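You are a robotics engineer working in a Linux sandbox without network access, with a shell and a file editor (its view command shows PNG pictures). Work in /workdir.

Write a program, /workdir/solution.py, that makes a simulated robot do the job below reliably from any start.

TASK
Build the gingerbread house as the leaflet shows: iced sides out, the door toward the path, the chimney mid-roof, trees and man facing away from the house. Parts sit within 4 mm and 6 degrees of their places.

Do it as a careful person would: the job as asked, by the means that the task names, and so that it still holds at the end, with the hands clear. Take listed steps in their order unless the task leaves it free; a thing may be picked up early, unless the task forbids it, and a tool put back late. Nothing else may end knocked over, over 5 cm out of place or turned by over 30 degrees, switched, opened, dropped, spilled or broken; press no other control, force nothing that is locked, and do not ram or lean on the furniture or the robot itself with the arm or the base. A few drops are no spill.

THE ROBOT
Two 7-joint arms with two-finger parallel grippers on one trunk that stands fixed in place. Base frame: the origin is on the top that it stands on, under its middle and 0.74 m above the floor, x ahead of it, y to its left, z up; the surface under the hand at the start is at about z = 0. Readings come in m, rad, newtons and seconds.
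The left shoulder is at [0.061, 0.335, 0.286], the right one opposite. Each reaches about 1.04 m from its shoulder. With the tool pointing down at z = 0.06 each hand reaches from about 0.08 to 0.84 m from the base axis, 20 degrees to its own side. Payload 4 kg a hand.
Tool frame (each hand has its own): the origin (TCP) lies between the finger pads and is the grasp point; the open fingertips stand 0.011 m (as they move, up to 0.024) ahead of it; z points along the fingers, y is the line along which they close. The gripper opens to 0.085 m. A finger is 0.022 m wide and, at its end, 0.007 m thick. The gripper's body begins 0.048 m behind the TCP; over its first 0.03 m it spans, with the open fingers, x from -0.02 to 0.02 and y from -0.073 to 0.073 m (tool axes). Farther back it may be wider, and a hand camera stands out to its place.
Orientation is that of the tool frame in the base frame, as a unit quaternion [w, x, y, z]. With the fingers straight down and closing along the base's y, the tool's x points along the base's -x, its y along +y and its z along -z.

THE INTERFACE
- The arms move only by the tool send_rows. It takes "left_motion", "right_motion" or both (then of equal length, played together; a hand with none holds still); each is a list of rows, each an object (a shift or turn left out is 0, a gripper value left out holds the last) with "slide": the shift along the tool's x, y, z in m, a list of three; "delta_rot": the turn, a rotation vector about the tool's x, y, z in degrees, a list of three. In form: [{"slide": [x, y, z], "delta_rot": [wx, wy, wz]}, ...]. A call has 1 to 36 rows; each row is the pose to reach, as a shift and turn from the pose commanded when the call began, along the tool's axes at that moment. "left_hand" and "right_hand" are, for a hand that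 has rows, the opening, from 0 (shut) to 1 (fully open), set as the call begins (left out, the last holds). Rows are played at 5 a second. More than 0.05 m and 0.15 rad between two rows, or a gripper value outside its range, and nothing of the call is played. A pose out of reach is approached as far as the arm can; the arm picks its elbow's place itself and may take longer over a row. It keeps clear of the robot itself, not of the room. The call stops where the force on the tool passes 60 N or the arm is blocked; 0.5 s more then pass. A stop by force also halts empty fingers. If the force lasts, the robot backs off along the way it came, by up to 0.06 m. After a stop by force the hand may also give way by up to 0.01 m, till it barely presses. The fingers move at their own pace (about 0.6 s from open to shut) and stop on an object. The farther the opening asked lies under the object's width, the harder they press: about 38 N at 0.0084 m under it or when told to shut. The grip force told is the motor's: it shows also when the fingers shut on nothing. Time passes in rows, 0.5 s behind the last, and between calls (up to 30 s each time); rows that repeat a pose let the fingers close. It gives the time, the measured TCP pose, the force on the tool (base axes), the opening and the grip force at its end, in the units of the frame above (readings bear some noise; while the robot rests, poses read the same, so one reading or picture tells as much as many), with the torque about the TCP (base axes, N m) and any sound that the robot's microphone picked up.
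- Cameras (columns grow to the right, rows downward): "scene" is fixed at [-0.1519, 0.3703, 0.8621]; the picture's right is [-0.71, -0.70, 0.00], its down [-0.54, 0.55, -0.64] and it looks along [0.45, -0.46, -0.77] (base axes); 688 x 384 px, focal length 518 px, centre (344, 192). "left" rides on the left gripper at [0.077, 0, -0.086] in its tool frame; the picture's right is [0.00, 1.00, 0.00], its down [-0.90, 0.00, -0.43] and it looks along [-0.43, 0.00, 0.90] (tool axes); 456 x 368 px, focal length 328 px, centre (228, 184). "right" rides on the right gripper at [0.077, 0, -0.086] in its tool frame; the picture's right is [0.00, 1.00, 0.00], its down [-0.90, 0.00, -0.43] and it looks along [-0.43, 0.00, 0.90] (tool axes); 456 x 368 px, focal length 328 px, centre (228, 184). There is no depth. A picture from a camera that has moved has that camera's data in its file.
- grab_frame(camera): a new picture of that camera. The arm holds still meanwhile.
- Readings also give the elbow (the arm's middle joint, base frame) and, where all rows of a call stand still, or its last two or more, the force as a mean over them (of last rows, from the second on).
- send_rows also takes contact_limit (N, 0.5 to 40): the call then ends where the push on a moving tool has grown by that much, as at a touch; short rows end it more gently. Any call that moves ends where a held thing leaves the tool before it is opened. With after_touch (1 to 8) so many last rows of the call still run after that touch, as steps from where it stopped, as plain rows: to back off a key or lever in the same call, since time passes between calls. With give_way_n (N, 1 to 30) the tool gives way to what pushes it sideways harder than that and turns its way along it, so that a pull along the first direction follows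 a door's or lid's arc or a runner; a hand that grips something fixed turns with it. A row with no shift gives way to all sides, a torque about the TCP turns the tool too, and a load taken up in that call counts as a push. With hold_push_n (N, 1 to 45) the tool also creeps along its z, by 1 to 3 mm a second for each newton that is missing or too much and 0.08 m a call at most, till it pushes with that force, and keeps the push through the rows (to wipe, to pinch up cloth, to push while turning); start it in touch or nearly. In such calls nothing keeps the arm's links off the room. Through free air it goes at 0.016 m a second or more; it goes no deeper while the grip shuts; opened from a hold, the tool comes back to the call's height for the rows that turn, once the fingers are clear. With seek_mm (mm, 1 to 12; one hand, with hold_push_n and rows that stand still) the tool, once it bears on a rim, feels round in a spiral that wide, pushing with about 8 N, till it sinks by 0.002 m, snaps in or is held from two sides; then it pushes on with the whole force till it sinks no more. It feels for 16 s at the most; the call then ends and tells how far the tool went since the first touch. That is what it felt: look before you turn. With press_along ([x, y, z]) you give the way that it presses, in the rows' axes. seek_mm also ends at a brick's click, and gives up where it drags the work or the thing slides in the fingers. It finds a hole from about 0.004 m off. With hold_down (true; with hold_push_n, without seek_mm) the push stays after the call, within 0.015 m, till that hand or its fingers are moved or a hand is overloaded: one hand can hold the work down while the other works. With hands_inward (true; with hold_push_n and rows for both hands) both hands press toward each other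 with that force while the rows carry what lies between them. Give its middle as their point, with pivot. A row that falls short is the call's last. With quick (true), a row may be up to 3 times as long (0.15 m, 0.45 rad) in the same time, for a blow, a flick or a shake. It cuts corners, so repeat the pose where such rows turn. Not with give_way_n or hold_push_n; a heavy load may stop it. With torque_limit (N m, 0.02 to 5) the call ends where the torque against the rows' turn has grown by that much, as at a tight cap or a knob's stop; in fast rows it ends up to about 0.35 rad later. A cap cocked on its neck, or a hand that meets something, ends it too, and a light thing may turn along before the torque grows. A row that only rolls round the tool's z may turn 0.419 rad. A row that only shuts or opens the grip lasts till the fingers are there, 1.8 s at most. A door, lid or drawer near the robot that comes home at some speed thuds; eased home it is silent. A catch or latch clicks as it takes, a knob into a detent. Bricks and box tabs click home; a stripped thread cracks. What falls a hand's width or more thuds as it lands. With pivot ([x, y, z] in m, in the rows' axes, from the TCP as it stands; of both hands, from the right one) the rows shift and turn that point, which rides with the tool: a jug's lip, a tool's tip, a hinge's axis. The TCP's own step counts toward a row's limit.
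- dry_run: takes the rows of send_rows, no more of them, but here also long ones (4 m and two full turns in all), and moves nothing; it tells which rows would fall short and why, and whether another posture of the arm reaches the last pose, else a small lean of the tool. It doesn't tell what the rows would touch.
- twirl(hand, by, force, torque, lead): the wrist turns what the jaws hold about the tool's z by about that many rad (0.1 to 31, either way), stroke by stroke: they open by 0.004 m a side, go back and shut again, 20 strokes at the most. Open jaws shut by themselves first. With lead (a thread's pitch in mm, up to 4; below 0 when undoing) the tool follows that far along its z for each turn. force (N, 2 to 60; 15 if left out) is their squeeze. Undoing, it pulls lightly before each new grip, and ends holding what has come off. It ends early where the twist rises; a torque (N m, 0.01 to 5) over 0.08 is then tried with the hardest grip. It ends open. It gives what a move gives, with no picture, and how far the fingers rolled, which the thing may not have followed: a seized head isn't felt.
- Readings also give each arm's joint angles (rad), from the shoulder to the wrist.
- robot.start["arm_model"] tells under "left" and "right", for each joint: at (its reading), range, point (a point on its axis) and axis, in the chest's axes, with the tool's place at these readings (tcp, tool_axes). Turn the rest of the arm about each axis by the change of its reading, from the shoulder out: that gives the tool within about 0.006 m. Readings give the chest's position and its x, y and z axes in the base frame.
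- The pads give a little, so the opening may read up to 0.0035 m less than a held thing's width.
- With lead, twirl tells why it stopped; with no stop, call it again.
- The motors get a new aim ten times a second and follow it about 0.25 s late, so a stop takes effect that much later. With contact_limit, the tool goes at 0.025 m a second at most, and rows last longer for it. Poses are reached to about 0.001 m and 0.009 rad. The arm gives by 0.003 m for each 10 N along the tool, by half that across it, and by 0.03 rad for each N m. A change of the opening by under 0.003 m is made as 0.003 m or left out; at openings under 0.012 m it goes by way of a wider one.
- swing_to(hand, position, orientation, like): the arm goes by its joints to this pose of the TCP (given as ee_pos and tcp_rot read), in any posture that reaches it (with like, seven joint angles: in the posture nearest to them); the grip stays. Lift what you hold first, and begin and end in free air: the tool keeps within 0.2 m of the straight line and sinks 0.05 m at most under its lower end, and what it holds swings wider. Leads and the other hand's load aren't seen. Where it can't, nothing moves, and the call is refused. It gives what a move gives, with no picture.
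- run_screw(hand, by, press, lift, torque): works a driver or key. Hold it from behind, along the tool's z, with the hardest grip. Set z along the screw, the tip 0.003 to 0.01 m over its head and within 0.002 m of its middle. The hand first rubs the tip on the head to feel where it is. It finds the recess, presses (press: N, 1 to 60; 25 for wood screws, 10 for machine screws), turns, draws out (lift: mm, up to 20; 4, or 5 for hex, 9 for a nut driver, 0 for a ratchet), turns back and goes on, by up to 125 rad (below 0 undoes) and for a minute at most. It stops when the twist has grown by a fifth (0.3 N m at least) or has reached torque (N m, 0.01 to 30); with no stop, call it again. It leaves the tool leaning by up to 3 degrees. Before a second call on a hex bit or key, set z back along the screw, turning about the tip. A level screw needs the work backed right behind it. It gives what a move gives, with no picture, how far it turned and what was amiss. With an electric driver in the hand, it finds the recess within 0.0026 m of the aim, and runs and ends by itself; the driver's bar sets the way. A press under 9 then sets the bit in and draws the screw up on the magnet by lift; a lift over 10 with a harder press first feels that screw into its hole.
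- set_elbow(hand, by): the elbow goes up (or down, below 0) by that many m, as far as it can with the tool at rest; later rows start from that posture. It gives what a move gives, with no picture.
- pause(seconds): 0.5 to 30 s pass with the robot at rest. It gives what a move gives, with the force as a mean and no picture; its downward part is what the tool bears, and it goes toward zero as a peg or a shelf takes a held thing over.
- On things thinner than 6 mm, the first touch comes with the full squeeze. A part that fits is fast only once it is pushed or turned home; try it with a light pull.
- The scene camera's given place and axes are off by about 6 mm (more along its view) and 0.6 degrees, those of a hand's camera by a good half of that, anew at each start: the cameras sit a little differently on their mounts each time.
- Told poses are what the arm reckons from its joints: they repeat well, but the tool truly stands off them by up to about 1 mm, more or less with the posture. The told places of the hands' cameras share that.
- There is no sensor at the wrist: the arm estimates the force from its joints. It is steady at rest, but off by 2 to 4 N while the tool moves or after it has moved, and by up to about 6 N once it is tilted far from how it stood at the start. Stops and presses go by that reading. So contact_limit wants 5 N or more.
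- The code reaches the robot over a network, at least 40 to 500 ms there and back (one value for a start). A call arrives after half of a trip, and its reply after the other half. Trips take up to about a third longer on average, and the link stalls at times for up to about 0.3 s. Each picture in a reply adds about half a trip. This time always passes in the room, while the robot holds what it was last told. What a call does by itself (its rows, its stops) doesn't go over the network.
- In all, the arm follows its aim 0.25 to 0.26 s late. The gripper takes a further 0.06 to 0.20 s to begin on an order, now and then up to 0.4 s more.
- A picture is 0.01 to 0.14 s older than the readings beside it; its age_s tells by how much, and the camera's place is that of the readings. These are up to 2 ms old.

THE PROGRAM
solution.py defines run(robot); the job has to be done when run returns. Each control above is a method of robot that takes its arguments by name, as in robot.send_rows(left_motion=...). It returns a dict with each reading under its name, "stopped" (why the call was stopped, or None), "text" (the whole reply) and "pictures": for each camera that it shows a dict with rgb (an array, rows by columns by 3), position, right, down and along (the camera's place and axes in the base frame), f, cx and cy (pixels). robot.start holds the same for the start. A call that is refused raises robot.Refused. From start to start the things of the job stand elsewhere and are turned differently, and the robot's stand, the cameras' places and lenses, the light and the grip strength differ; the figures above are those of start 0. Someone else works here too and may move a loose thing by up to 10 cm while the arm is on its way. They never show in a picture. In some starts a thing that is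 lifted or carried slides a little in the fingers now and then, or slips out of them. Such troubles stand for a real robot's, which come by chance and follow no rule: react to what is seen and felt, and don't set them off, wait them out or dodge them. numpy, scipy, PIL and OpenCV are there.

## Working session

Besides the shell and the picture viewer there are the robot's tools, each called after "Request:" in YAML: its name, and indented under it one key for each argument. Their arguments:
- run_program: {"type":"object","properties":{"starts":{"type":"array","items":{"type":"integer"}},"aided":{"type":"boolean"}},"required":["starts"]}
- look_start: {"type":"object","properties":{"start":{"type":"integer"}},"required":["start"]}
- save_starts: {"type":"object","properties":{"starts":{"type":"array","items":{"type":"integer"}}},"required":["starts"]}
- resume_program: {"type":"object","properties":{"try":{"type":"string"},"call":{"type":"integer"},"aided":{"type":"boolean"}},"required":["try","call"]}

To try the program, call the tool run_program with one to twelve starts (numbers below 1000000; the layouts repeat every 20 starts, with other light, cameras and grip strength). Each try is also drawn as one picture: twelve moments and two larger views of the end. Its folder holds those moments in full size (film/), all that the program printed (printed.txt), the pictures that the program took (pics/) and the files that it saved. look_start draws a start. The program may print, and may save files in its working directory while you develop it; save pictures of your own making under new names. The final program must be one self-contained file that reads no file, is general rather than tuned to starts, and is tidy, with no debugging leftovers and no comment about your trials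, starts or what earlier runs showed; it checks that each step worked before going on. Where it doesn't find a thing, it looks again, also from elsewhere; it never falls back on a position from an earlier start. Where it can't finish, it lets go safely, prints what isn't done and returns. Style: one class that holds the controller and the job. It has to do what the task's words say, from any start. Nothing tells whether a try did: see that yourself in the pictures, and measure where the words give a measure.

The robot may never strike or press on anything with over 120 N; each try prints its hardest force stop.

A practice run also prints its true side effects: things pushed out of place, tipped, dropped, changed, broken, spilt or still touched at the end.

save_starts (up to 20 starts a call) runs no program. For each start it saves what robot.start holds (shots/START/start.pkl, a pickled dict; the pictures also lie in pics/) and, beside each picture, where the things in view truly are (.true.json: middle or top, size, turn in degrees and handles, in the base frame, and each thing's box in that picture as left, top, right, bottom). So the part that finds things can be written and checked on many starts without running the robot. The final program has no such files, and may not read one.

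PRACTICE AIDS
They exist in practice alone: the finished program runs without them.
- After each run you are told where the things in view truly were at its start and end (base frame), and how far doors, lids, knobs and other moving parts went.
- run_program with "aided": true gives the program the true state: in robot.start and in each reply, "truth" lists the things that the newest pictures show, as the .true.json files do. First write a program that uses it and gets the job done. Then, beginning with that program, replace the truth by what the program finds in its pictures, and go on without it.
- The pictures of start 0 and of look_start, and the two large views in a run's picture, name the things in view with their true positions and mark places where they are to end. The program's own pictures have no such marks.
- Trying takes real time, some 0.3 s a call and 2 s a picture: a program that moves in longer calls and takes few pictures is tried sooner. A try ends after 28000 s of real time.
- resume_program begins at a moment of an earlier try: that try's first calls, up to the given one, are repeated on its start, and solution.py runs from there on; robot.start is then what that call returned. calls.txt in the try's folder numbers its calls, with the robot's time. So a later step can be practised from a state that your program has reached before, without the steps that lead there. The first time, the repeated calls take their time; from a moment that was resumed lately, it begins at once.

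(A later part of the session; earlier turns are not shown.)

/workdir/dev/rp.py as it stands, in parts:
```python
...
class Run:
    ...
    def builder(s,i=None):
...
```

```bash
cd /workdir && echo 107; W=190 ./lg 024_start107 'PLAN|>>>|done|part roof|part .* None' | cut -c1-150 | head -22; echo 106;  W=190 ./lg 023_start106 'PLAN (none|wind)|>>>|STOP|done|part wind|REACH' | cut -c1-220 | head -22
```

```text
107
[623.9 c35] part wall None 
[623.9 c35] part door gable None 
[623.9 c35] part roof [420.6 64.4 77.1 -40.5 -36.2 77.6] ERR [-1.4 0. -1.5] yaw 83.4/83.0 tilt 40
[623.9 c35] part roof [303.7 -125.8 19.2 -78.7 41.3 -39.] ERR [-0. -0.3 -1.] yaw -52.0/-52.0 tilt 5
[623.9 c35] part chimney None 
[623.9 c35] done [0, 1, 0, 1, 1, 0, 0, 0, 0, 0]
[682.2 c47] part roof [420.8 64.3 77.1 -40.5 -36.4 77.6] ERR [-1.3 -0.2 -1.5] yaw 83.5/83.0 tilt 40
[682.2 c47] part roof [303.7 -125.7 19.3 -78.7 41.2 -39.] ERR [-0. -0.2 -0.8] yaw -51.9/-52.0 tilt 5
[682.2 c47] done [0, 1, 1, 1, 1, 0, 0, 0, 0, 0]
[682.2 c47] PLAN tree [245.7 -114.7 12. -0.2 -0.8 -87.6] right grasp [-4.1 0. 48.1 0. 165. 0.] w 5.8 cost 1.15 
[682.2 c48] PLAN tree [245.7 -114.7 12. -0.2 -0.8 -87.6] right grasp [-4.1 0. 48.1 178.5 0. 23.5] w 5.8 cost 1.18 
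[801.8 c100] part roof [420.5 64.2 77.3 -40.8 -36.1 77.7] ERR [-1.5 -0.1 -1.3] yaw 83.4/83.0 tilt 40
[801.8 c100] part roof [303.7 -125.9 18.9 -78.8 41.1 -39.2] ERR [-0.1 -0.4 -1.2] yaw -51.9/-52.0 tilt 5
[801.8 c100] done [0, 1, 1, 1, 1, 0, 0, 1, 0, 0]
[801.8 c100] PLAN tree [246.1 -250.2 11.7 -0.2 -0.9 -90.2] left grasp [0. 0. 56.8 180. 0. 0.] w 5.8 cost 0.78 
[901.6 c152] part roof [420.7 64.2 77.5 -40.7 -36.2 77.6] ERR [-1.4 -0.1 -1.2] yaw 83.3/83.0 tilt 40
[901.6 c152] part roof [303.7 -125.9 18.8 -78.7 41.1 -39.2] ERR [-0. -0.4 -1.2] yaw -51.9/-52.0 tilt 5
[901.6 c152] done [0, 1, 1, 1, 1, 0, 0, 1, 1, 0]
[901.6 c152] PLAN man [245.4 -181.2 12. 0.2 0.6 -89.7] left grasp [5.4 0. 50.1 178.5 0. -23.5] w 5.8 cost 0.88 
[1007.1 c205] part roof [420.6 64.3 77.1 -40.5 -36.2 77.6] ERR [-1.4 -0.1 -1.5] yaw 83.4/83.0 tilt 40
[1007.1 c205] part roof [303.7 -125.9 18.8 -78.8 41.1 -39.2] ERR [-0.1 -0.4 -1.3] yaw -51.9/-52.0 tilt 5
[1007.1 c205] done [0, 1, 1, 1, 1, 0, 0, 1, 1, 1]
106
[422.9 c32] part window gable [378.6 106.4 27.5 66.4 -71.7 -60.] ERR [0.9 -0.7 -0.9] yaw -86.6/-86.0 tilt 92
[422.9 c32] done [1, 1, 1, 0, 0, 0, 0, 0, 0, 0]
[422.9 c32] PLAN window gable [378.6 106.4 27.5 66.4 -71.7 -60.] right grasp [-68.8 25.1 49.1 -8.8 -121.4 124.9] w 0 cost 15.79 two PUSH [1.2 -20. 0.]
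[467.1 c38] STOP touch row 6 [[0.8, -0.4, 1.3]]
[472.3 c41] >>> Looking again: the window gable had to be pushed to where it can be gripped.
[533.2 c69] part window gable [378.1 107.7 27.8 68. -69.6 -57.8] ERR [0.7 -0.9 -0.7] yaw -83.7/-84.0 tilt 92
[533.2 c69] done [1, 1, 1, 0, 0, 0, 0, 0, 0, 0]
[533.2 c69] PLAN window gable [378.1 107.7 27.8 68. -69.6 -57.8] right grasp [-49. 15.2 33.8 90. 0. 0.] w 67.6 cost 14.54 two 
[570.7 c79] >>> Looking again: the right hand did not get where it was sent.
[582.2 c82] STOP touch row 18 [[0.4, -1.5, 3.6]]
[650.6 c112] part window gable [376.1 105.7 23.7 65.9 -69.9 -62.8] ERR [0.4 -0.7 -1.] yaw -87.2/-87.0 tilt 90
[650.6 c112] done [1, 1, 1, 0, 0, 0, 0, 0, 0, 0]
[650.6 c112] PLAN none window gable
[704.0 c129] STOP touch row 11 [[0.6, 1.0, 1.2]]
[778.0 c163] part window gable [376.2 105.8 23.6 65.8 -69.8 -62.9] ERR [0.4 -0.6 -1.] yaw -87.2/-87.0 tilt 90
[778.0 c163] done [1, 1, 1, 0, 0, 0, 0, 1, 0, 0]
[778.0 c163] PLAN none window gable
[832.1 c182] STOP touch row 12 [[0.2, 1.3, 0.4]]
[905.0 c216] part window gable [376.3 105.6 23.6 65.9 -69.7 -63.] ERR [0.5 -0.8 -1.] yaw -87.2/-87.0 tilt 90
[905.0 c216] done [1, 1, 1, 0, 0, 0, 0, 1, 1, 0]
[905.0 c216] PLAN none window gable
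[962.4 c235] STOP touch row 11 [[0.8, 2.5, -0.1]]
```

```bash
cd /workdir && W=200 ./lg 023_start106 '.' | sed -n '/^\[533.2.*PLAN/,/^\[58[2-9]/p' | cut -c1-200; echo; W=190 ./lg 022_start105 'PLAN (none|door|wind)|>>>|STOP|fingers.*ask 6|held.*door|close door|HAND' | cut -c1-175 | head -36
```

```text
[533.2 c69] PLAN window gable [378.1 107.7 27.8 68. -69.6 -57.8] right grasp [-49. 15.2 33.8 90. 0. 0.] w 67.6 cost 14.54 two 
[562.5 c76] refit L25 window gable [0.5 0.4 -0.2 0.2 -0.2 -0.8] sup 0.93 share 0.94 len 131 ERR [0.9 -1.2 -0.4] yaw -83.9/-84.0 tilt 92
[562.5 c76] refit L25 window gable [0.5 -0.1 -0.4 0. 0.5 0.] sup 0.86 share 0.93 len 132 ERR [1.4 -2.1 -1.1] yaw -83.2/-84.0 tilt 92
[562.5 c76] close window gable [378.4 107.3 28.3 68.6 -69.5 -58.5] ERR [0.9 -1.2 -0.4] yaw -83.9/-84.0 tilt 92
[568.9 c78] fingers right ask 64.8 w 67.1 F 8.1
[570.7 c79] >>> Looking again: the right hand did not get where it was sent.
[570.7 c79] PUT BACK right
[582.2 c82] STOP touch row 18 [[0.4, -1.5, 3.6]]

[579.9 c33] PLAN door gable [362. 198.8 18.9 -41.3 42.3 -83.9] right grasp [74.3 -22.8 66.3 0. 160.7 80.9] w 0 cost 16.51 two PUSH [0.7 35. 0.]
[625.4 c39] STOP touch row 10 [[-2.1, -1.0, -0.2]]
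[631.1 c42] >>> Looking again: the door gable had to be pushed to where it can be gripped.
[695.5 c70] PLAN door gable [363.6 199.6 21.4 -45.7 40.2 -78.9] right grasp [74.8 -22.7 65. -92.7 -94. -48.1] w 0 cost 16.75 two PUSH [-1.6 19.9 0.]
[737.8 c81] >>> Looking again: the door gable had to be pushed to where it can be gripped.
[804.2 c109] PLAN door gable [365.2 199.3 22.5 -49.2 37.6 -76.7] right grasp [49. -17. 33.8 0. 127.3 127.3] w 67.6 cost 16.52 two 
[834.2 c116] close door gable [366.9 200.5 23.8 -49.7 38.4 -76.6] ERR [1.3 -0.2 0.4] yaw -82.3/-82.0 tilt 57
[841.2 c118] fingers right ask 64.8 w 66.5 F 3.7
[845.0 c121] held L38 door gable [8.7 1. 7.2 4.1 -36.8 1.] sup 0.10 0.77 w 66.5 ERR [1.7 -0.3 -0.2] yaw -104.8/-105.0 tilt 61
[845.0 c121] HAND OVER right
[850.6 c122] STOP stopped in row 18 (right hand): the held thing left the tool; the commanded pose is now the measured one [[-3.5, 1.6, -2.2]]
[850.6 c122] >>> Looking again: the door gable slipped out of the right hand.
[977.6 c169] STOP touch row 11 [[-2.0, 1.7, -0.1]]
[995.8 c177] PLAN door gable [459.3 -43.8 20.5 -0.3 -108.8 113.4] right grasp [49. -17. 33.8 0. 127.3 127.3] w 67.6 cost 16.24 two 
[1007.5 c182] close door gable [460.6 -44.1 22.9 -3.6 -112.6 111.3] ERR [-0. -0.7 0.1] yaw 162.7/163.0 tilt 89
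[1009.7 c184] close door gable [460.9 -43.9 23.9 -4.3 -113.7 110.3] ERR [-0. -0.4 0.1] yaw 162.5/163.0 tilt 89
[1016.5 c186] fingers right ask 64.8 w 66.5 F 3.6
[1020.4 c189] held L61 door gable [1.8 -1. 17.4 5.7 -46.6 6.3] sup 0.18 0.43 w 66.5 ERR [0.9 -0.7 -1.5] yaw 155.3/162.0 tilt 91
[1020.4 c189] HAND OVER right
[1030.5 c191] STOP stopped in row 14 (right hand): the held thing left the tool; the commanded pose is now the measured one [[-1.2, 0.1, 1.7]]
[1030.5 c191] >>> Looking again: the door gable slipped out of the right hand.
[1103.8 c221] PLAN door gable [424.5 -212.7 38.1 -92.2 64.7 -31.5] right grasp [-49. -15.2 33.8 0. 127.3 127.3] w 67.6 cost 14.76 two 
[1143.4 c227] close door gable [424. -213. 36.6 -91.6 64.8 -31.4] ERR [-0. -1.8 -1.5] yaw -62.8/-63.0 tilt 110
[1150.6 c229] fingers right ask 64.8 w 66.8 F 3.2
[1154.8 c232] held L75 door gable [-4.7 -0.3 3.1 0.7 10.4 -0.3] sup 0.32 0.85 w 66.5 ERR [0.8 -2.8 -2.3] yaw -66.5/-67.0 tilt 111
[1154.8 c232] HAND OVER right
[1157.3 c233] STOP stopped in row 1 (right hand): the held thing left the tool; the commanded pose is now the measured one [[-0.8, 0.5, -1.4]]
[1157.3 c233] >>> Looking again: the door gable slipped out of the right hand.
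[1221.0 c261] PLAN door gable [334.6 -132.2 21.4 -82. 31. -29.9] right grasp [49. -17. 33.8 0. 127.3 127.3] w 67.6 cost 16.24 two 
[1249.5 c267] close door gable [334.8 -132. 22. -82.5 31.4 -29.8] ERR [1.5 -0.6 -0.4] yaw -39.4/-39.0 tilt 87
[1256.5 c269] fingers right ask 64.8 w 66.8 F 3.3
[1260.3 c272] held L89 door gable [10.9 1. 11.9 5. -54. 2.7] sup 0.18 0.86 w 66.5 ERR [1. -1.2 -1.5] yaw -43.4/-43.0 tilt 91
[1260.3 c272] HAND OVER right
[1263.0 c273] STOP stopped in row 3 (right hand): the held thing left the tool; the commanded pose is now the measured one [[-1.4, 0.3, -1.2]]
[1263.0 c273] >>> Looking again: the door gable slipped out of the right hand.
[1326.9 c301] PLAN door gable [382.5 -169.3 34.6 -93.2 30.8 -32.6] right grasp [49. -15.2 33.8 0. 127.3 127.3] w 67.6 cost 12.98 two 
```

```bash
cd /workdir && cat > /tmp/w.py <<'E'
from dev.why import *
R=Run('021_start101'); b=R.builder(len(R.L)-1); why(b,'wall',0.5); why(b,'man',0.5)
E
./py /tmp/w.py | cut -c1-150 | awk 'NR<=14 || /man/ || c-->0 {print} /^man/{c=8}'
```

```text
wall [279.1 144.4  25.1 -71.6  71.7 -66.2]
man [ 113.4 -123.9    0.6   86.7   11.1   14.7]
```

```bash
cd /workdir && sed -n '232,240p' runs/023_start106/calls.txt; ls runs/023_start106 runs/023_start106/pics | head -12; grep -n -A4 "568.9" runs/023_start106/log.txt | cut -c1-300; python -m dev.sh 023_start106 25,26,27 3 1
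```

```text
232 562.5 s send_rows
233 562.8 s grab_frame
234 567.0 s send_rows
235 568.9 s send_rows
236 570.7 s send_rows
237 572.6 s send_rows
238 577.7 s send_rows
239 582.2 s send_rows
240 583.9 s send_rows
runs/023_start106:
calls.txt
film
film.png
log.txt
looks.pkl
pics
printed.txt
solution.py

runs/023_start106/pics:
193_left.json
45:[ 568.9 c78 cpu77]    fingers right ask 64.8 w 67.1 F 8.1
46-[ 570.7 c79 cpu77] >>> Looking again: the right hand did not get where it was sent.
47-[ 570.7 c79 cpu77] PUT BACK right
48-[ 582.2 c82 cpu77]    STOP stopped in row 18 (right hand): the force on the tool changed by as much as was asked; the commanded pose now  [[0.4, -1.5, 3.6]]
49-[ 586.3 c84 cpu77] SURVEY
```

View /workdir/view/a.png

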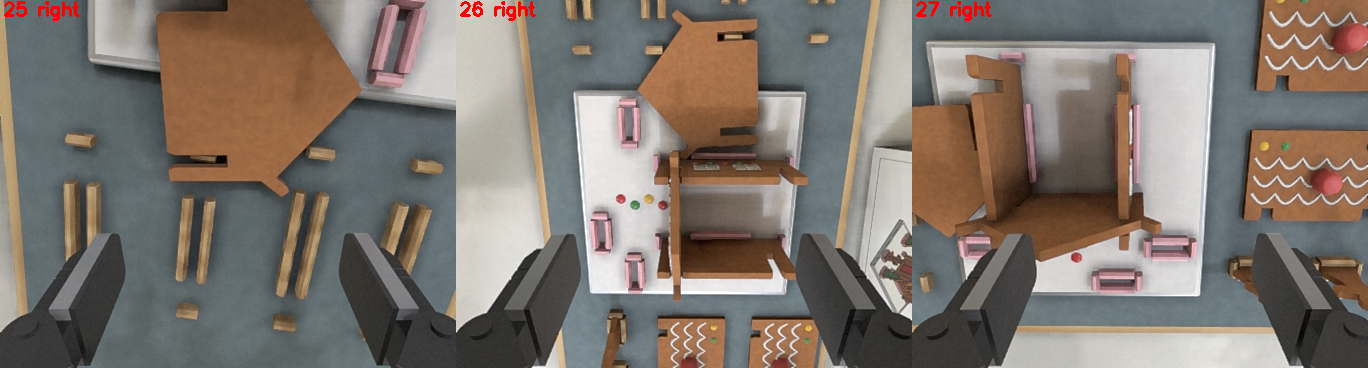

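```bash
cd /workdir && wc -l src/*.py && cat src/a_geometry.py src/b_shapes.py
```

```text
   87 src/a_geometry.py
  200 src/b_shapes.py
   90 src/c_render.py
  367 src/d_vision.py
  124 src/e_arms.py
  773 src/f_job.py
 1641 total
"""Builds the gingerbread house of the leaflet with two arms and their hand cameras.

The parts are found by fitting their shapes to pictures, taken with a light grip, measured
again in the hand and set into their slots under a force limit. Lengths are in mm, angles in
degrees, and a pose is a 4 x 4 matrix. A part's frame has its origin in the middle of its
lower edge, x along that edge, z up and the iced side toward -y. The cake board's frame lies
in the middle of its top, with the path toward -y.
"""
from functools import lru_cache, partial
from itertools import permutations, product, takewhile
from types import SimpleNamespace

import cv2
import numpy as np
from numpy.linalg import inv, norm
from scipy.ndimage import gaussian_filter, maximum_filter, uniform_filter
from scipy.spatial.transform import Rotation

# ---------------------------------------------------------------- poses


def frame(rotation=None, origin=(0, 0, 0)):
    pose = np.eye(4)
    if rotation is not None:
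        pose[:3, :3] = rotation
    pose[:3, 3] = origin
    return pose


def shift(x=0.0, y=0.0, z=0.0):
    return frame(None, (x, y, z))


def turn(x=0.0, y=0.0, z=0.0):
    """The pose turned by the rotation vector (x, y, z)."""
    return frame(Rotation.from_rotvec((x, y, z), degrees=True).as_matrix())


def nudge(step):
    """The pose of six numbers: a shift and a rotation vector."""
    return shift(*step[:3]) @ turn(*step[3:])


def offset(pose, other):
    """The six numbers that lead from pose to other, in the axes of pose."""
    change = inv(pose) @ other
    return np.r_[change[:3, 3], Rotation.from_matrix(change[:3, :3]).as_rotvec(degrees=True)]


def moved(pose, points):
    return np.asarray(points, float) @ pose[:3, :3].T + pose[:3, 3]


def between(pose, other, length, angle=6.0):
    """Poses along the straight way to other, at most length and angle apart."""
    step = offset(pose, other)
    count = int(max(norm(step[:3]) / length, norm(step[3:]) / angle)) + 1
    return [pose @ nudge(step * (i + 1) / count) for i in range(count)]


def paced(path, length, angle):
    """Poses along the path after its first, at most length and angle apart."""
    steps = np.array([offset(pose, other) for pose, other in zip(path, path[1:])])
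    sizes = np.maximum(norm(steps[:, :3], axis=1) / length, norm(steps[:, 3:], axis=1) / angle) + 1e-6
    marks = np.r_[0, sizes.cumsum()]
    places = np.interp(np.linspace(0, marks[-1], int(marks[-1]) + 2)[1:-1], marks, np.arange(len(path)))
    return [path[int(place)] @ nudge(steps[int(place)] * (place % 1)) for place in places] + [path[-1]]


def heading(pose):
    return np.degrees(np.arctan2(pose[1, 0], pose[0, 0]))


def levelled(pose, height):
    return shift(*pose[:2, 3], height) @ turn(z=heading(pose))


def unit(vector):
    return vector / norm(vector)


def altered(record, **changes):
    return SimpleNamespace(**{**vars(record), **changes})


DOWN = turn(y=180)

# ---------------------------------------------------------------- shapes

BROWN, WHITE, RED, GREEN, YELLOW, PINK, TAN, SLATE, BLACK, UNKNOWN = range(10)


def loft(rings, colour):
    """The faces of a solid whose cross-sections are rings, each anticlockwise seen from the first."""
    rings = np.array(rings, float)
    sides = [np.array([a[i], b[i], b[i + 1], a[i + 1]])
             for a, b in zip(rings, rings[1:]) for i in range(-1, len(a) - 1)]
    return [(corners, colour) for corners in [rings[0], rings[-1][::-1]] + sides]


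def at_depth(outline, y):
    return np.insert(np.array(outline, float), 1, y, axis=1)


def prism(outline, colour=BROWN, front=-3.0, back=3.0):
    return loft([at_depth(outline, front), at_depth(outline, back)], colour)


def mirrored(half):
    return list(half) + [(-x, z) for x, z in half[::-1] if x]


def rectangle(x0, x1, z0, z1):
    return [(x0, z0), (x1, z0), (x1, z1), (x0, z1)]


def arc(x, z, radius, start=0.0, end=330.0, count=12):
    angles = np.radians(np.linspace(start, end, count))
    return list(np.c_[x + radius * np.cos(angles), z + radius * np.sin(angles)])


def block(x0, x1, y0, y1, z0, z1, colour):
    return prism(rectangle(x0, x1, z0, z1), colour, y0, y1)


def icing(outline, colour, y=-3.5):
    return [(at_depth(outline, y), colour)]


def piping(line, width=1.9):
    """A white line of icing through these points."""
    line = np.array(line, float)
    side = np.gradient(line, axis=0) @ [[0, -1], [1, 0]]
    side *= width / 2 / norm(side, axis=1, keepdims=True)
    return icing(np.r_[line + side, (line - side)[::-1]], WHITE)


def candy(x, z, radius, colour, y=-3.0):
    return loft([at_depth(arc(x, z, radius * r), y - radius * h) for r, h in ((.5, .6), (.9, .3), (1, 0))], colour)


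def placed(pose, faces):
    return [(moved(pose, corners), colour) for corners, colour in faces]


def window(x, z, half):
    panes = [icing(rectangle(x + a, x + a + half - 2, z + b, z + b + half - 2), YELLOW, -4.0)[0]
             for a, b in product((1 - half, 1), repeat=2)]
    return icing(rectangle(x - half - 1, x + half + 1, z - half - 1, z + half + 1), WHITE) + panes


def wall_faces():
    faces = prism(mirrored([(54.8, 0), (54.8, 62.4), (45.6, 62.4), (43.6, 58.4), (43.6, 31.3),
                            (36.4, 31.3), (36.4, 58.4), (34.4, 62.4)]))
    for x in range(-24, 25, 12):
        faces += candy(x, 17.3, 2.3, GREEN if x % 24 else RED)
    return faces + window(-16, 35.3, 9.8) + window(16, 35.3, 9.8)


def gable_faces(door):
    faces = prism(mirrored([(32.3, 0), (34.3, 4), (34.3, 32.5), (41.6, 32.5), (41.6, 4), (43.6, 0), (49.7, 0),
                            (49.7, 52), (59.9, 63.9), (56.6, 67.5), (53, 65.3), (47.8, 59.5), (0, 99.6)]))
    faces += piping([(39, 59), (0, 89)], 3) + piping([(0, 89), (-39, 59)], 3)
    if not door:
        return faces + window(0, 45.3, 13.6)
    return (faces + icing([(-13.7, 10), (13.7, 10)] + arc(0, 36, 13.7, 0, 180, 7), WHITE)
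            + icing([(-11.7, 10), (11.7, 10)] + arc(0, 36, 11.7, 0, 180, 7), RED, -4.0)
            + icing(arc(0, 68.5, 8.3), GREEN) + icing(arc(0, 68.5, 5.4), BROWN, -4.0))


def roof_faces():
    faces = prism(mirrored([(33.5, 0.3), (35, 4), (35, 10.7), (44.7, 10.7), (44.7, 4), (46.2, 0.3),
                            (57.5, 0.3), (57.5, 71.7)]))
    faces += loft([at_depth(arc(0, 34, r), y) for r, y in ((7.1, -16.6), (9.4, -12.5), (9.8, -3))], RED)
    for side in (-1, 1):
        faces += candy(32 * side, 60, 3.3, GREEN) + candy(48 * side, 60, 3.3, YELLOW)
    along = np.linspace(0, 1, 7)
    for z, x in product((23, 37, 51), range(-54, 54, 18)):
        faces += piping(np.c_[x + 18 * along, z - 8.3 * np.sin(np.pi * along)])
    return faces


def chimney_faces():
    faces = prism(mirrored([(0, 12.3), (14.7, 0), (14.7, 39.5)]), BROWN, -11.9, 11.9)
    stripes = [icing(rectangle(-13, 13, z - 1.3, z + 1.3), WHITE, -12.4)[0] for z in (21.3, 31.3)]
    return faces + stripes + placed(turn(z=180), stripes) + block(-15.3, 15.3, -12.5, 12.5, 39.5, 42.3, WHITE)


def tree_faces():
    return (prism(mirrored([(14, 0), (14, 12), (19.7, 12), (10.4, 30), (15.6, 30), (6, 46), (10.5, 46), (0, 65.3)]))
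            + icing(mirrored([(17.5, 13.5), (8.6, 31.2), (13.4, 31.8), (4.6, 47), (8.8, 47.5), (0, 62.5)]), GREEN))


def man_faces():
    faces = prism(mirrored([(14, 0), (14, 12), (13, 16), (7.9, 28.4), (7.9, 34), (16.5, 33.3), (19.4, 36.6), (17.5, 41),
                            (5.2, 44.6), *arc(0, 51.7, 8.3, -30, 60, 4), (0, 60)]))
    for z in (26.8, 32.8, 38.8):
        faces += candy(0, z, 1.9, RED)
    for line in ([(0, 12.6), (0, 21)], [(14.4, 34.7), (14.4, 40.6)], [(-14.4, 34.7), (-14.4, 40.6)],
                 [(-4, 50), (0, 48), (4, 50)]):
        faces += piping(line)
    return faces


def slot_faces(pose, length, stop, colour):
    """Two rails of that length for a plate to stand between, with a stop at either end."""
    def rail(near, half):
        return prism([(near, 0), (near + 5.8, 0), (near + 5.8, 6), (near + 2.9, 8.6), (near, 6)], colour, -half, half)

    half = placed(turn(z=90), rail(3.75, length / 2)) + rail(stop, 7)
    return placed(pose, half + placed(turn(z=180), half))


SLOTS = {"wall": [shift(38, 30) @ turn(z=90), shift(-38, 30) @ turn(z=-90)],
         "tree": [shift(-72, -52), shift(72, -52)], "man": [shift(30, -82)]}
PATH = {RED: [(3, -24), (-3, -63)], YELLOW: [(-3, -37)], GREEN: [(3, -50)]}


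def cake_faces():
    edge = ((97.5, 0), (99.5, 2), (99.5, 8), (97.5, 10))
    faces = placed(turn(x=-90), loft([at_depth(rectangle(-h, h, -h, h), y) for h, y in edge], WHITE))
    for kind, slots in SLOTS.items():
        for slot in slots:
            faces += slot_faces(slot, *((56, 55.8) if kind == "wall" else (28, 14.9)), PINK)
    for colour, spots in PATH.items():
        for x, y in spots:
            faces += placed(turn(x=-90), candy(x, y, 4.8, colour, 0))
    return faces


RACKS = [(-95, 190, 56, 55.8), (-35, 190, 56, 55.8), (30, 195, 56, 50.8), (100, 195, 56, 50.8),
         (-80, -145, 28, 14.9), (-80, -212, 28, 14.9), (-80, -280, 28, 14.9)]


def board_faces():
    faces = block(-149, 149, -329, 329, -12, 0, TAN)
    faces += placed(turn(x=-90), icing(rectangle(-142, 142, -322, 322), SLATE, -0.2))
    for x, y, length, stop in RACKS:
        faces += slot_faces(shift(x, y) @ turn(z=90), length, stop, TAN)
    return faces


def table_faces():
    """The bare top around the parts board, in that board's frame."""
    return placed(turn(x=-90), icing(rectangle(-400, 158, -400, 400), WHITE, 12))


def make_shape(faces):
    """Faces with their normals, and points along their edges with the two normals that meet there."""
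    normals = np.array([np.cross(corners, np.roll(corners, -1, axis=0)).sum(axis=0) for corners, _ in faces])
    normals /= norm(normals, axis=1, keepdims=True)
    edges = {}
    for (corners, _), normal in zip(faces, normals):
        for ends in zip(corners, np.roll(corners, -1, axis=0)):
            edges.setdefault(frozenset(tuple(end.round(2)) for end in ends), list(ends)).append(normal)
    marks = []
    for a, b, *meeting in edges.values():
        count = int(np.ceil(norm(b - a) / 3))
        marks += [(a + (b - a) * (i + 0.5) / count, (b - a) / norm(b - a), meeting[0], meeting[-1],
                   np.full(3, norm(b - a) / count)) for i in range(count)]
    marks = np.array(marks)
    corners = np.concatenate([corners for corners, _ in faces])
    return SimpleNamespace(faces=faces, normals=normals, colours=np.array([colour for _, colour in faces]),
                           corners=corners, first=np.cumsum([0] + [len(c) for c, _ in faces]),
                           middle=(corners.min(axis=0) + corners.max(axis=0)) / 2, edge_points=marks[:, 0],
                           edge_ways=marks[:, 1], edge_normals=marks[:, 2:4], edge_lengths=marks[:, 4, 0])


def hand_solids(opening):
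    """The hand in the tool frame as convex solids, each a list of faces."""
    a, tip = opening / 2, fingertip(opening)
    y, z = (np.interp(opening, (6, 20, 45, 85), each) for each in ((55, 58, 61, 62), (-64, -67.5, -75, -87)))
    finger = [(11, rectangle(a, a + 7.5, tip - 38, tip)),
              (7.5, [(a + 7, tip - 40), (a + 15, tip - 40), (a + 13.5, tip - 9), (a + 7, tip - 5)]),
              (19, [(7, -80), (21, -80), (a + 15, tip - 46), (a + 13, tip - 38), (a + 1, tip - 38)]),
              (14, [(a + 7, tip - 52), (a + 31, tip - 58), (a + 32.5, tip - 48), (a + 28, tip - 43.5), (a + 7, tip - 37)]),
              (14, [(28, -92), (y + 3, z - 8), (y + 8, z + 1), (a + 32.5, tip - 48), (a + 20, tip - 52)])]
    body = [(-20, 20, -42, 42, -100, -50), (-38, 38, -38, 38, -140, -100), (-56, -30, -16, 16, -124, -84),
            (30, 100, -13, 13, -125, -84), (-46, 75, -46, 46, -170, -138), (-46, 46, -46, 46, -330, -170)]
    return ([placed(turn(z=side), prism(outline, BLACK, -half, half)) for half, outline in finger for side in (90, -90)]
            + [block(*box, BLACK) for box in body])


def fingertip(opening):
    """How far the fingertips stand ahead of the grasp point."""
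    return np.sqrt(57.2 ** 2 - (opening / 2 - 4.9) ** 2) - 32.7
```

```bash
cd /workdir && cat src/e_arms.py
```

```text
# ---------------------------------------------------------------- arms and grasps

CAMERA = frame(np.array([[0, -0.9028, -0.4301], [1, 0, 0], [0, -0.4301, 0.9028]]), (76.8, 0, -86.1))
WRIST = 310.0


def true_rotation(columns):
    return Rotation.from_matrix(np.transpose(columns)).as_matrix()


def arm_of(start, name):
    model = start["arm_model"][name]
    chest = frame(true_rotation(start["chest axes"]), 1000 * np.array(start["chest position"]))
    axes = np.array(model["axis"]) @ chest[:3, :3].T
    return SimpleNamespace(at=np.array(model["at"]), limits=np.array(model["range"]), side=1 if name == "left" else -1,
                           points=moved(chest, 1000 * np.array(model["point"])), axes=axes / norm(axes, axis=1)[:, None],
                           tool=chest @ frame(true_rotation(model["tool_axes"]), 1000 * np.array(model["tcp"])))


def forward(arm, joints):
    """For rows of joint angles: the tool's poses, and each joint's point and axis."""
    poses, points, axes = np.tile(np.eye(4), (len(joints), 1, 1)), [], []
    for point, axis, angles in zip(arm.points, arm.axes, (joints - arm.at).T):
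        points.append(poses[:, :3, :3] @ point + poses[:, :3, 3])
        axes.append(poses[:, :3, :3] @ axis)
        step = np.tile(np.eye(4), (len(joints), 1, 1))
        step[:, :3, :3] = Rotation.from_rotvec(np.outer(angles, axis)).as_matrix()
        step[:, :3, 3] = point - step[:, :3, :3] @ point
        poses = poses @ step
    return poses @ arm.tool, np.stack(points, axis=1), np.stack(axes, axis=1)


def posture(arm, pose):
    """The strain of the easiest joint angles for that pose of the tool (infinite if out of reach), and those angles."""
    wrist = pose[:3, 3] - WRIST * pose[:3, 2] - arm.points[1]
    joints = np.array([(-arm.side * np.arctan2(wrist[1], wrist[0]), 0.5, swivel, 1.7, 0, 1, 0)
                       for swivel in np.linspace(-1.05, 1.05, 7)])
    tools, _, axes = forward(arm, joints)
    joints[:, 6] = np.arctan2((np.cross(tools[:, :3, 0], pose[:3, 0]) * axes[:, 6]).sum(axis=1), tools[:, :3, 0] @ pose[:3, 0])
    free = [0, 1, 3, 4, 5, 6]
    for _ in range(30):
        tools, points, axes = forward(arm, joints)
        twist = Rotation.from_matrix(pose[:3, :3] @ tools[:, :3, :3].transpose(0, 2, 1)).as_rotvec()
        error = np.c_[pose[:3, 3] - tools[:, :3, 3], 300 * twist]
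        if np.abs(error).max() < 0.2:
            break
        slopes = np.concatenate([np.cross(axes, tools[:, None, :3, 3] - points), 300 * axes], axis=2)[:, free]
        step = (slopes @ np.linalg.solve(slopes.transpose(0, 2, 1) @ slopes + 100 * np.eye(6), error[..., None]))[..., 0]
        joints[:, free] += step * np.minimum(1, 0.5 / (np.abs(step).max(axis=1, keepdims=True) + 1e-9))
    joints = (joints + np.pi) % (2 * np.pi) - np.pi
    spare = np.minimum(joints - arm.limits[:, 0], arm.limits[:, 1] - joints)
    strain = 0.3 * joints[:, 2] ** 2 + 0.1 * joints[:, 4] ** 2 + 20 * ((0.35 - spare).clip(0) ** 2).sum(axis=1)
    strain[(spare.min(axis=1) < 0.05) | (np.abs(error).max(axis=1) > 1)] = np.inf
    return strain.min(), joints[strain.argmin()]


def hand_gap(pose, opening, cloud):
    """How far the hand at that pose keeps from the points at least, up to 25 mm; below 0 where they are inside it."""
    shape, points = hand_shape(round(opening)), moved(inv(pose), cloud)
    points = points[(points[:, 2] < 50) & (np.abs(points[:, 0] - 20) < 105) & (np.abs(points[:, 1]) < 100)]
    heights = shape.normals @ points.T - (shape.normals * shape.corners[shape.first[:-1]]).sum(axis=1)[:, None]
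    return np.maximum.reduceat(heights, shape.solids).min(initial=25)


@lru_cache
def grasps_of(kind):
    """The ways to hold that kind of part, the surest first. A grasp's pose is the tool's in the part's frame."""
    shape, grasps = shape_of(kind), []
    x, y, z = np.eye(3)

    def add(tip, way, closing, width, cost, hold, spare=14):
        for side in (closing, -closing):
            pose = frame(np.c_[np.cross(side, way), side, way], tip - fingertip(width) * way)
            opening = min(width + spare, 85)
            if hold in ("knob", "edge") or hand_gap(pose, opening, shape.cloud) > 3:
                grasps.append(SimpleNamespace(pose=pose, width=width, opening=opening, cost=cost, hold=hold,
                                              shut=width - (1.3 if hold == "face" else 2.8)))

    def pinch(closing, width, angles, sides, depths, cost, hold):
        """Grasps across the closing axis that come in from the top, turned by each angle about that axis."""
        faces = shape.skin[np.abs(shape.skin_normals @ closing) > 0.99]
        for angle, side, depth in product(angles, sides, depths):
            way = turn(*angle * closing)[:3, :3] @ -z
            along, across = faces @ way, (faces - shape.middle * z) @ np.cross(closing, way) - side
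            lane = np.abs(across) < 11
            if lane.sum() < 40:
                continue
            reach = along[lane].min() + depth
            covered = (lane & (along < reach) & (along > reach - 22)).sum() * 1.5 ** 2 / 2
            tip = way * reach + np.cross(closing, way) * (side + (shape.middle * z) @ np.cross(closing, way))
            if covered > 9 * min(depth, 22) and not (kind == "roof" and norm(tip - (0, 0, 34)) < 22):
                shallow = 0.6 * ((depths[0] - depth) / 12) ** 2
                add(tip, way, closing, width, cost + abs(angle) / 40 + abs(side) / 25 + shallow, hold)

    angles = sorted({*range(-150, 181, 30), -45, -15, 15, 45})
    if kind == "chimney":
        pinch(y, 23.8, angles, [0], (23, 16), 0, "body")
        pinch(x, 29.4, angles, [0], (23, 16), 0.5, "body")
        return sorted(grasps, key=lambda grasp: grasp.cost)
    if kind == "roof":
        for angle in range(0, 180, 30):
            add(np.array([0, -4.5, 34]), y, turn(y=angle)[:3, :3] @ z, 18.6, np.sin(np.radians(angle)), "knob")
    pinch(y, 5.8, angles, [0] if kind in ("tree", "man") else (0, -15, 15, -30, 30), (40, 33, 26, 16),
          4 if kind == "roof" else 0, "face")
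    rims = {"wall": [((at, 0, 31.2), z, 62.4) for at in (0, -21, 21, -44, 44)],
            "roof": [((at, 0, 36), z, 71.4) for at in (0, -21, 21, -46, 46)],
            "tree": [((0, 0, 12), x, 39.4), ((0, 0, 34), x, 31.2), ((0, 0, 32.6), z, 65.3)],
            "man": [((0, 0, 6), x, 28), ((0, 0, 36.6), x, 38.8), ((0, 0, 30), z, 60)]}
    for middle, closing, width in rims.get(kind, [((at, 0, 33.8), z, 67.6) for at in (-49, 49)]):
        for way, (depth, cost), spare in product((y, -y), ((7, 4), (1.5, 4.5), (-0.3, 6.5)), (14, 7)):
            add(middle + depth * way, way, closing, width, cost + abs(middle[0]) / 50 + (spare < 14), "edge", spare)
    return sorted(grasps, key=lambda grasp: grasp.cost)


def grasps_on(part):
    """The grasps of its kind and, if it lies askew, those by its edges with the hand upright as well."""
    grasps = list(grasps_of(part.kind))
    for grasp in grasps_of(part.kind):
        down = -(part.pose @ grasp.pose)[2, :3]
        if grasp.hold == "edge" and 0.92 < down[2] < 0.997:
            tip, upright = shift(z=fingertip(grasp.width)), frame(Rotation.align_vectors(down, (0, 0, 1))[0].as_matrix())
            pose = grasp.pose @ tip @ upright @ shift(z=abs(down[1]) * grasp.width / 2) @ inv(tip)
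            grasps.append(altered(grasp, pose=pose, cost=grasp.cost + 1))
    return sorted(grasps, key=lambda grasp: grasp.cost)
```

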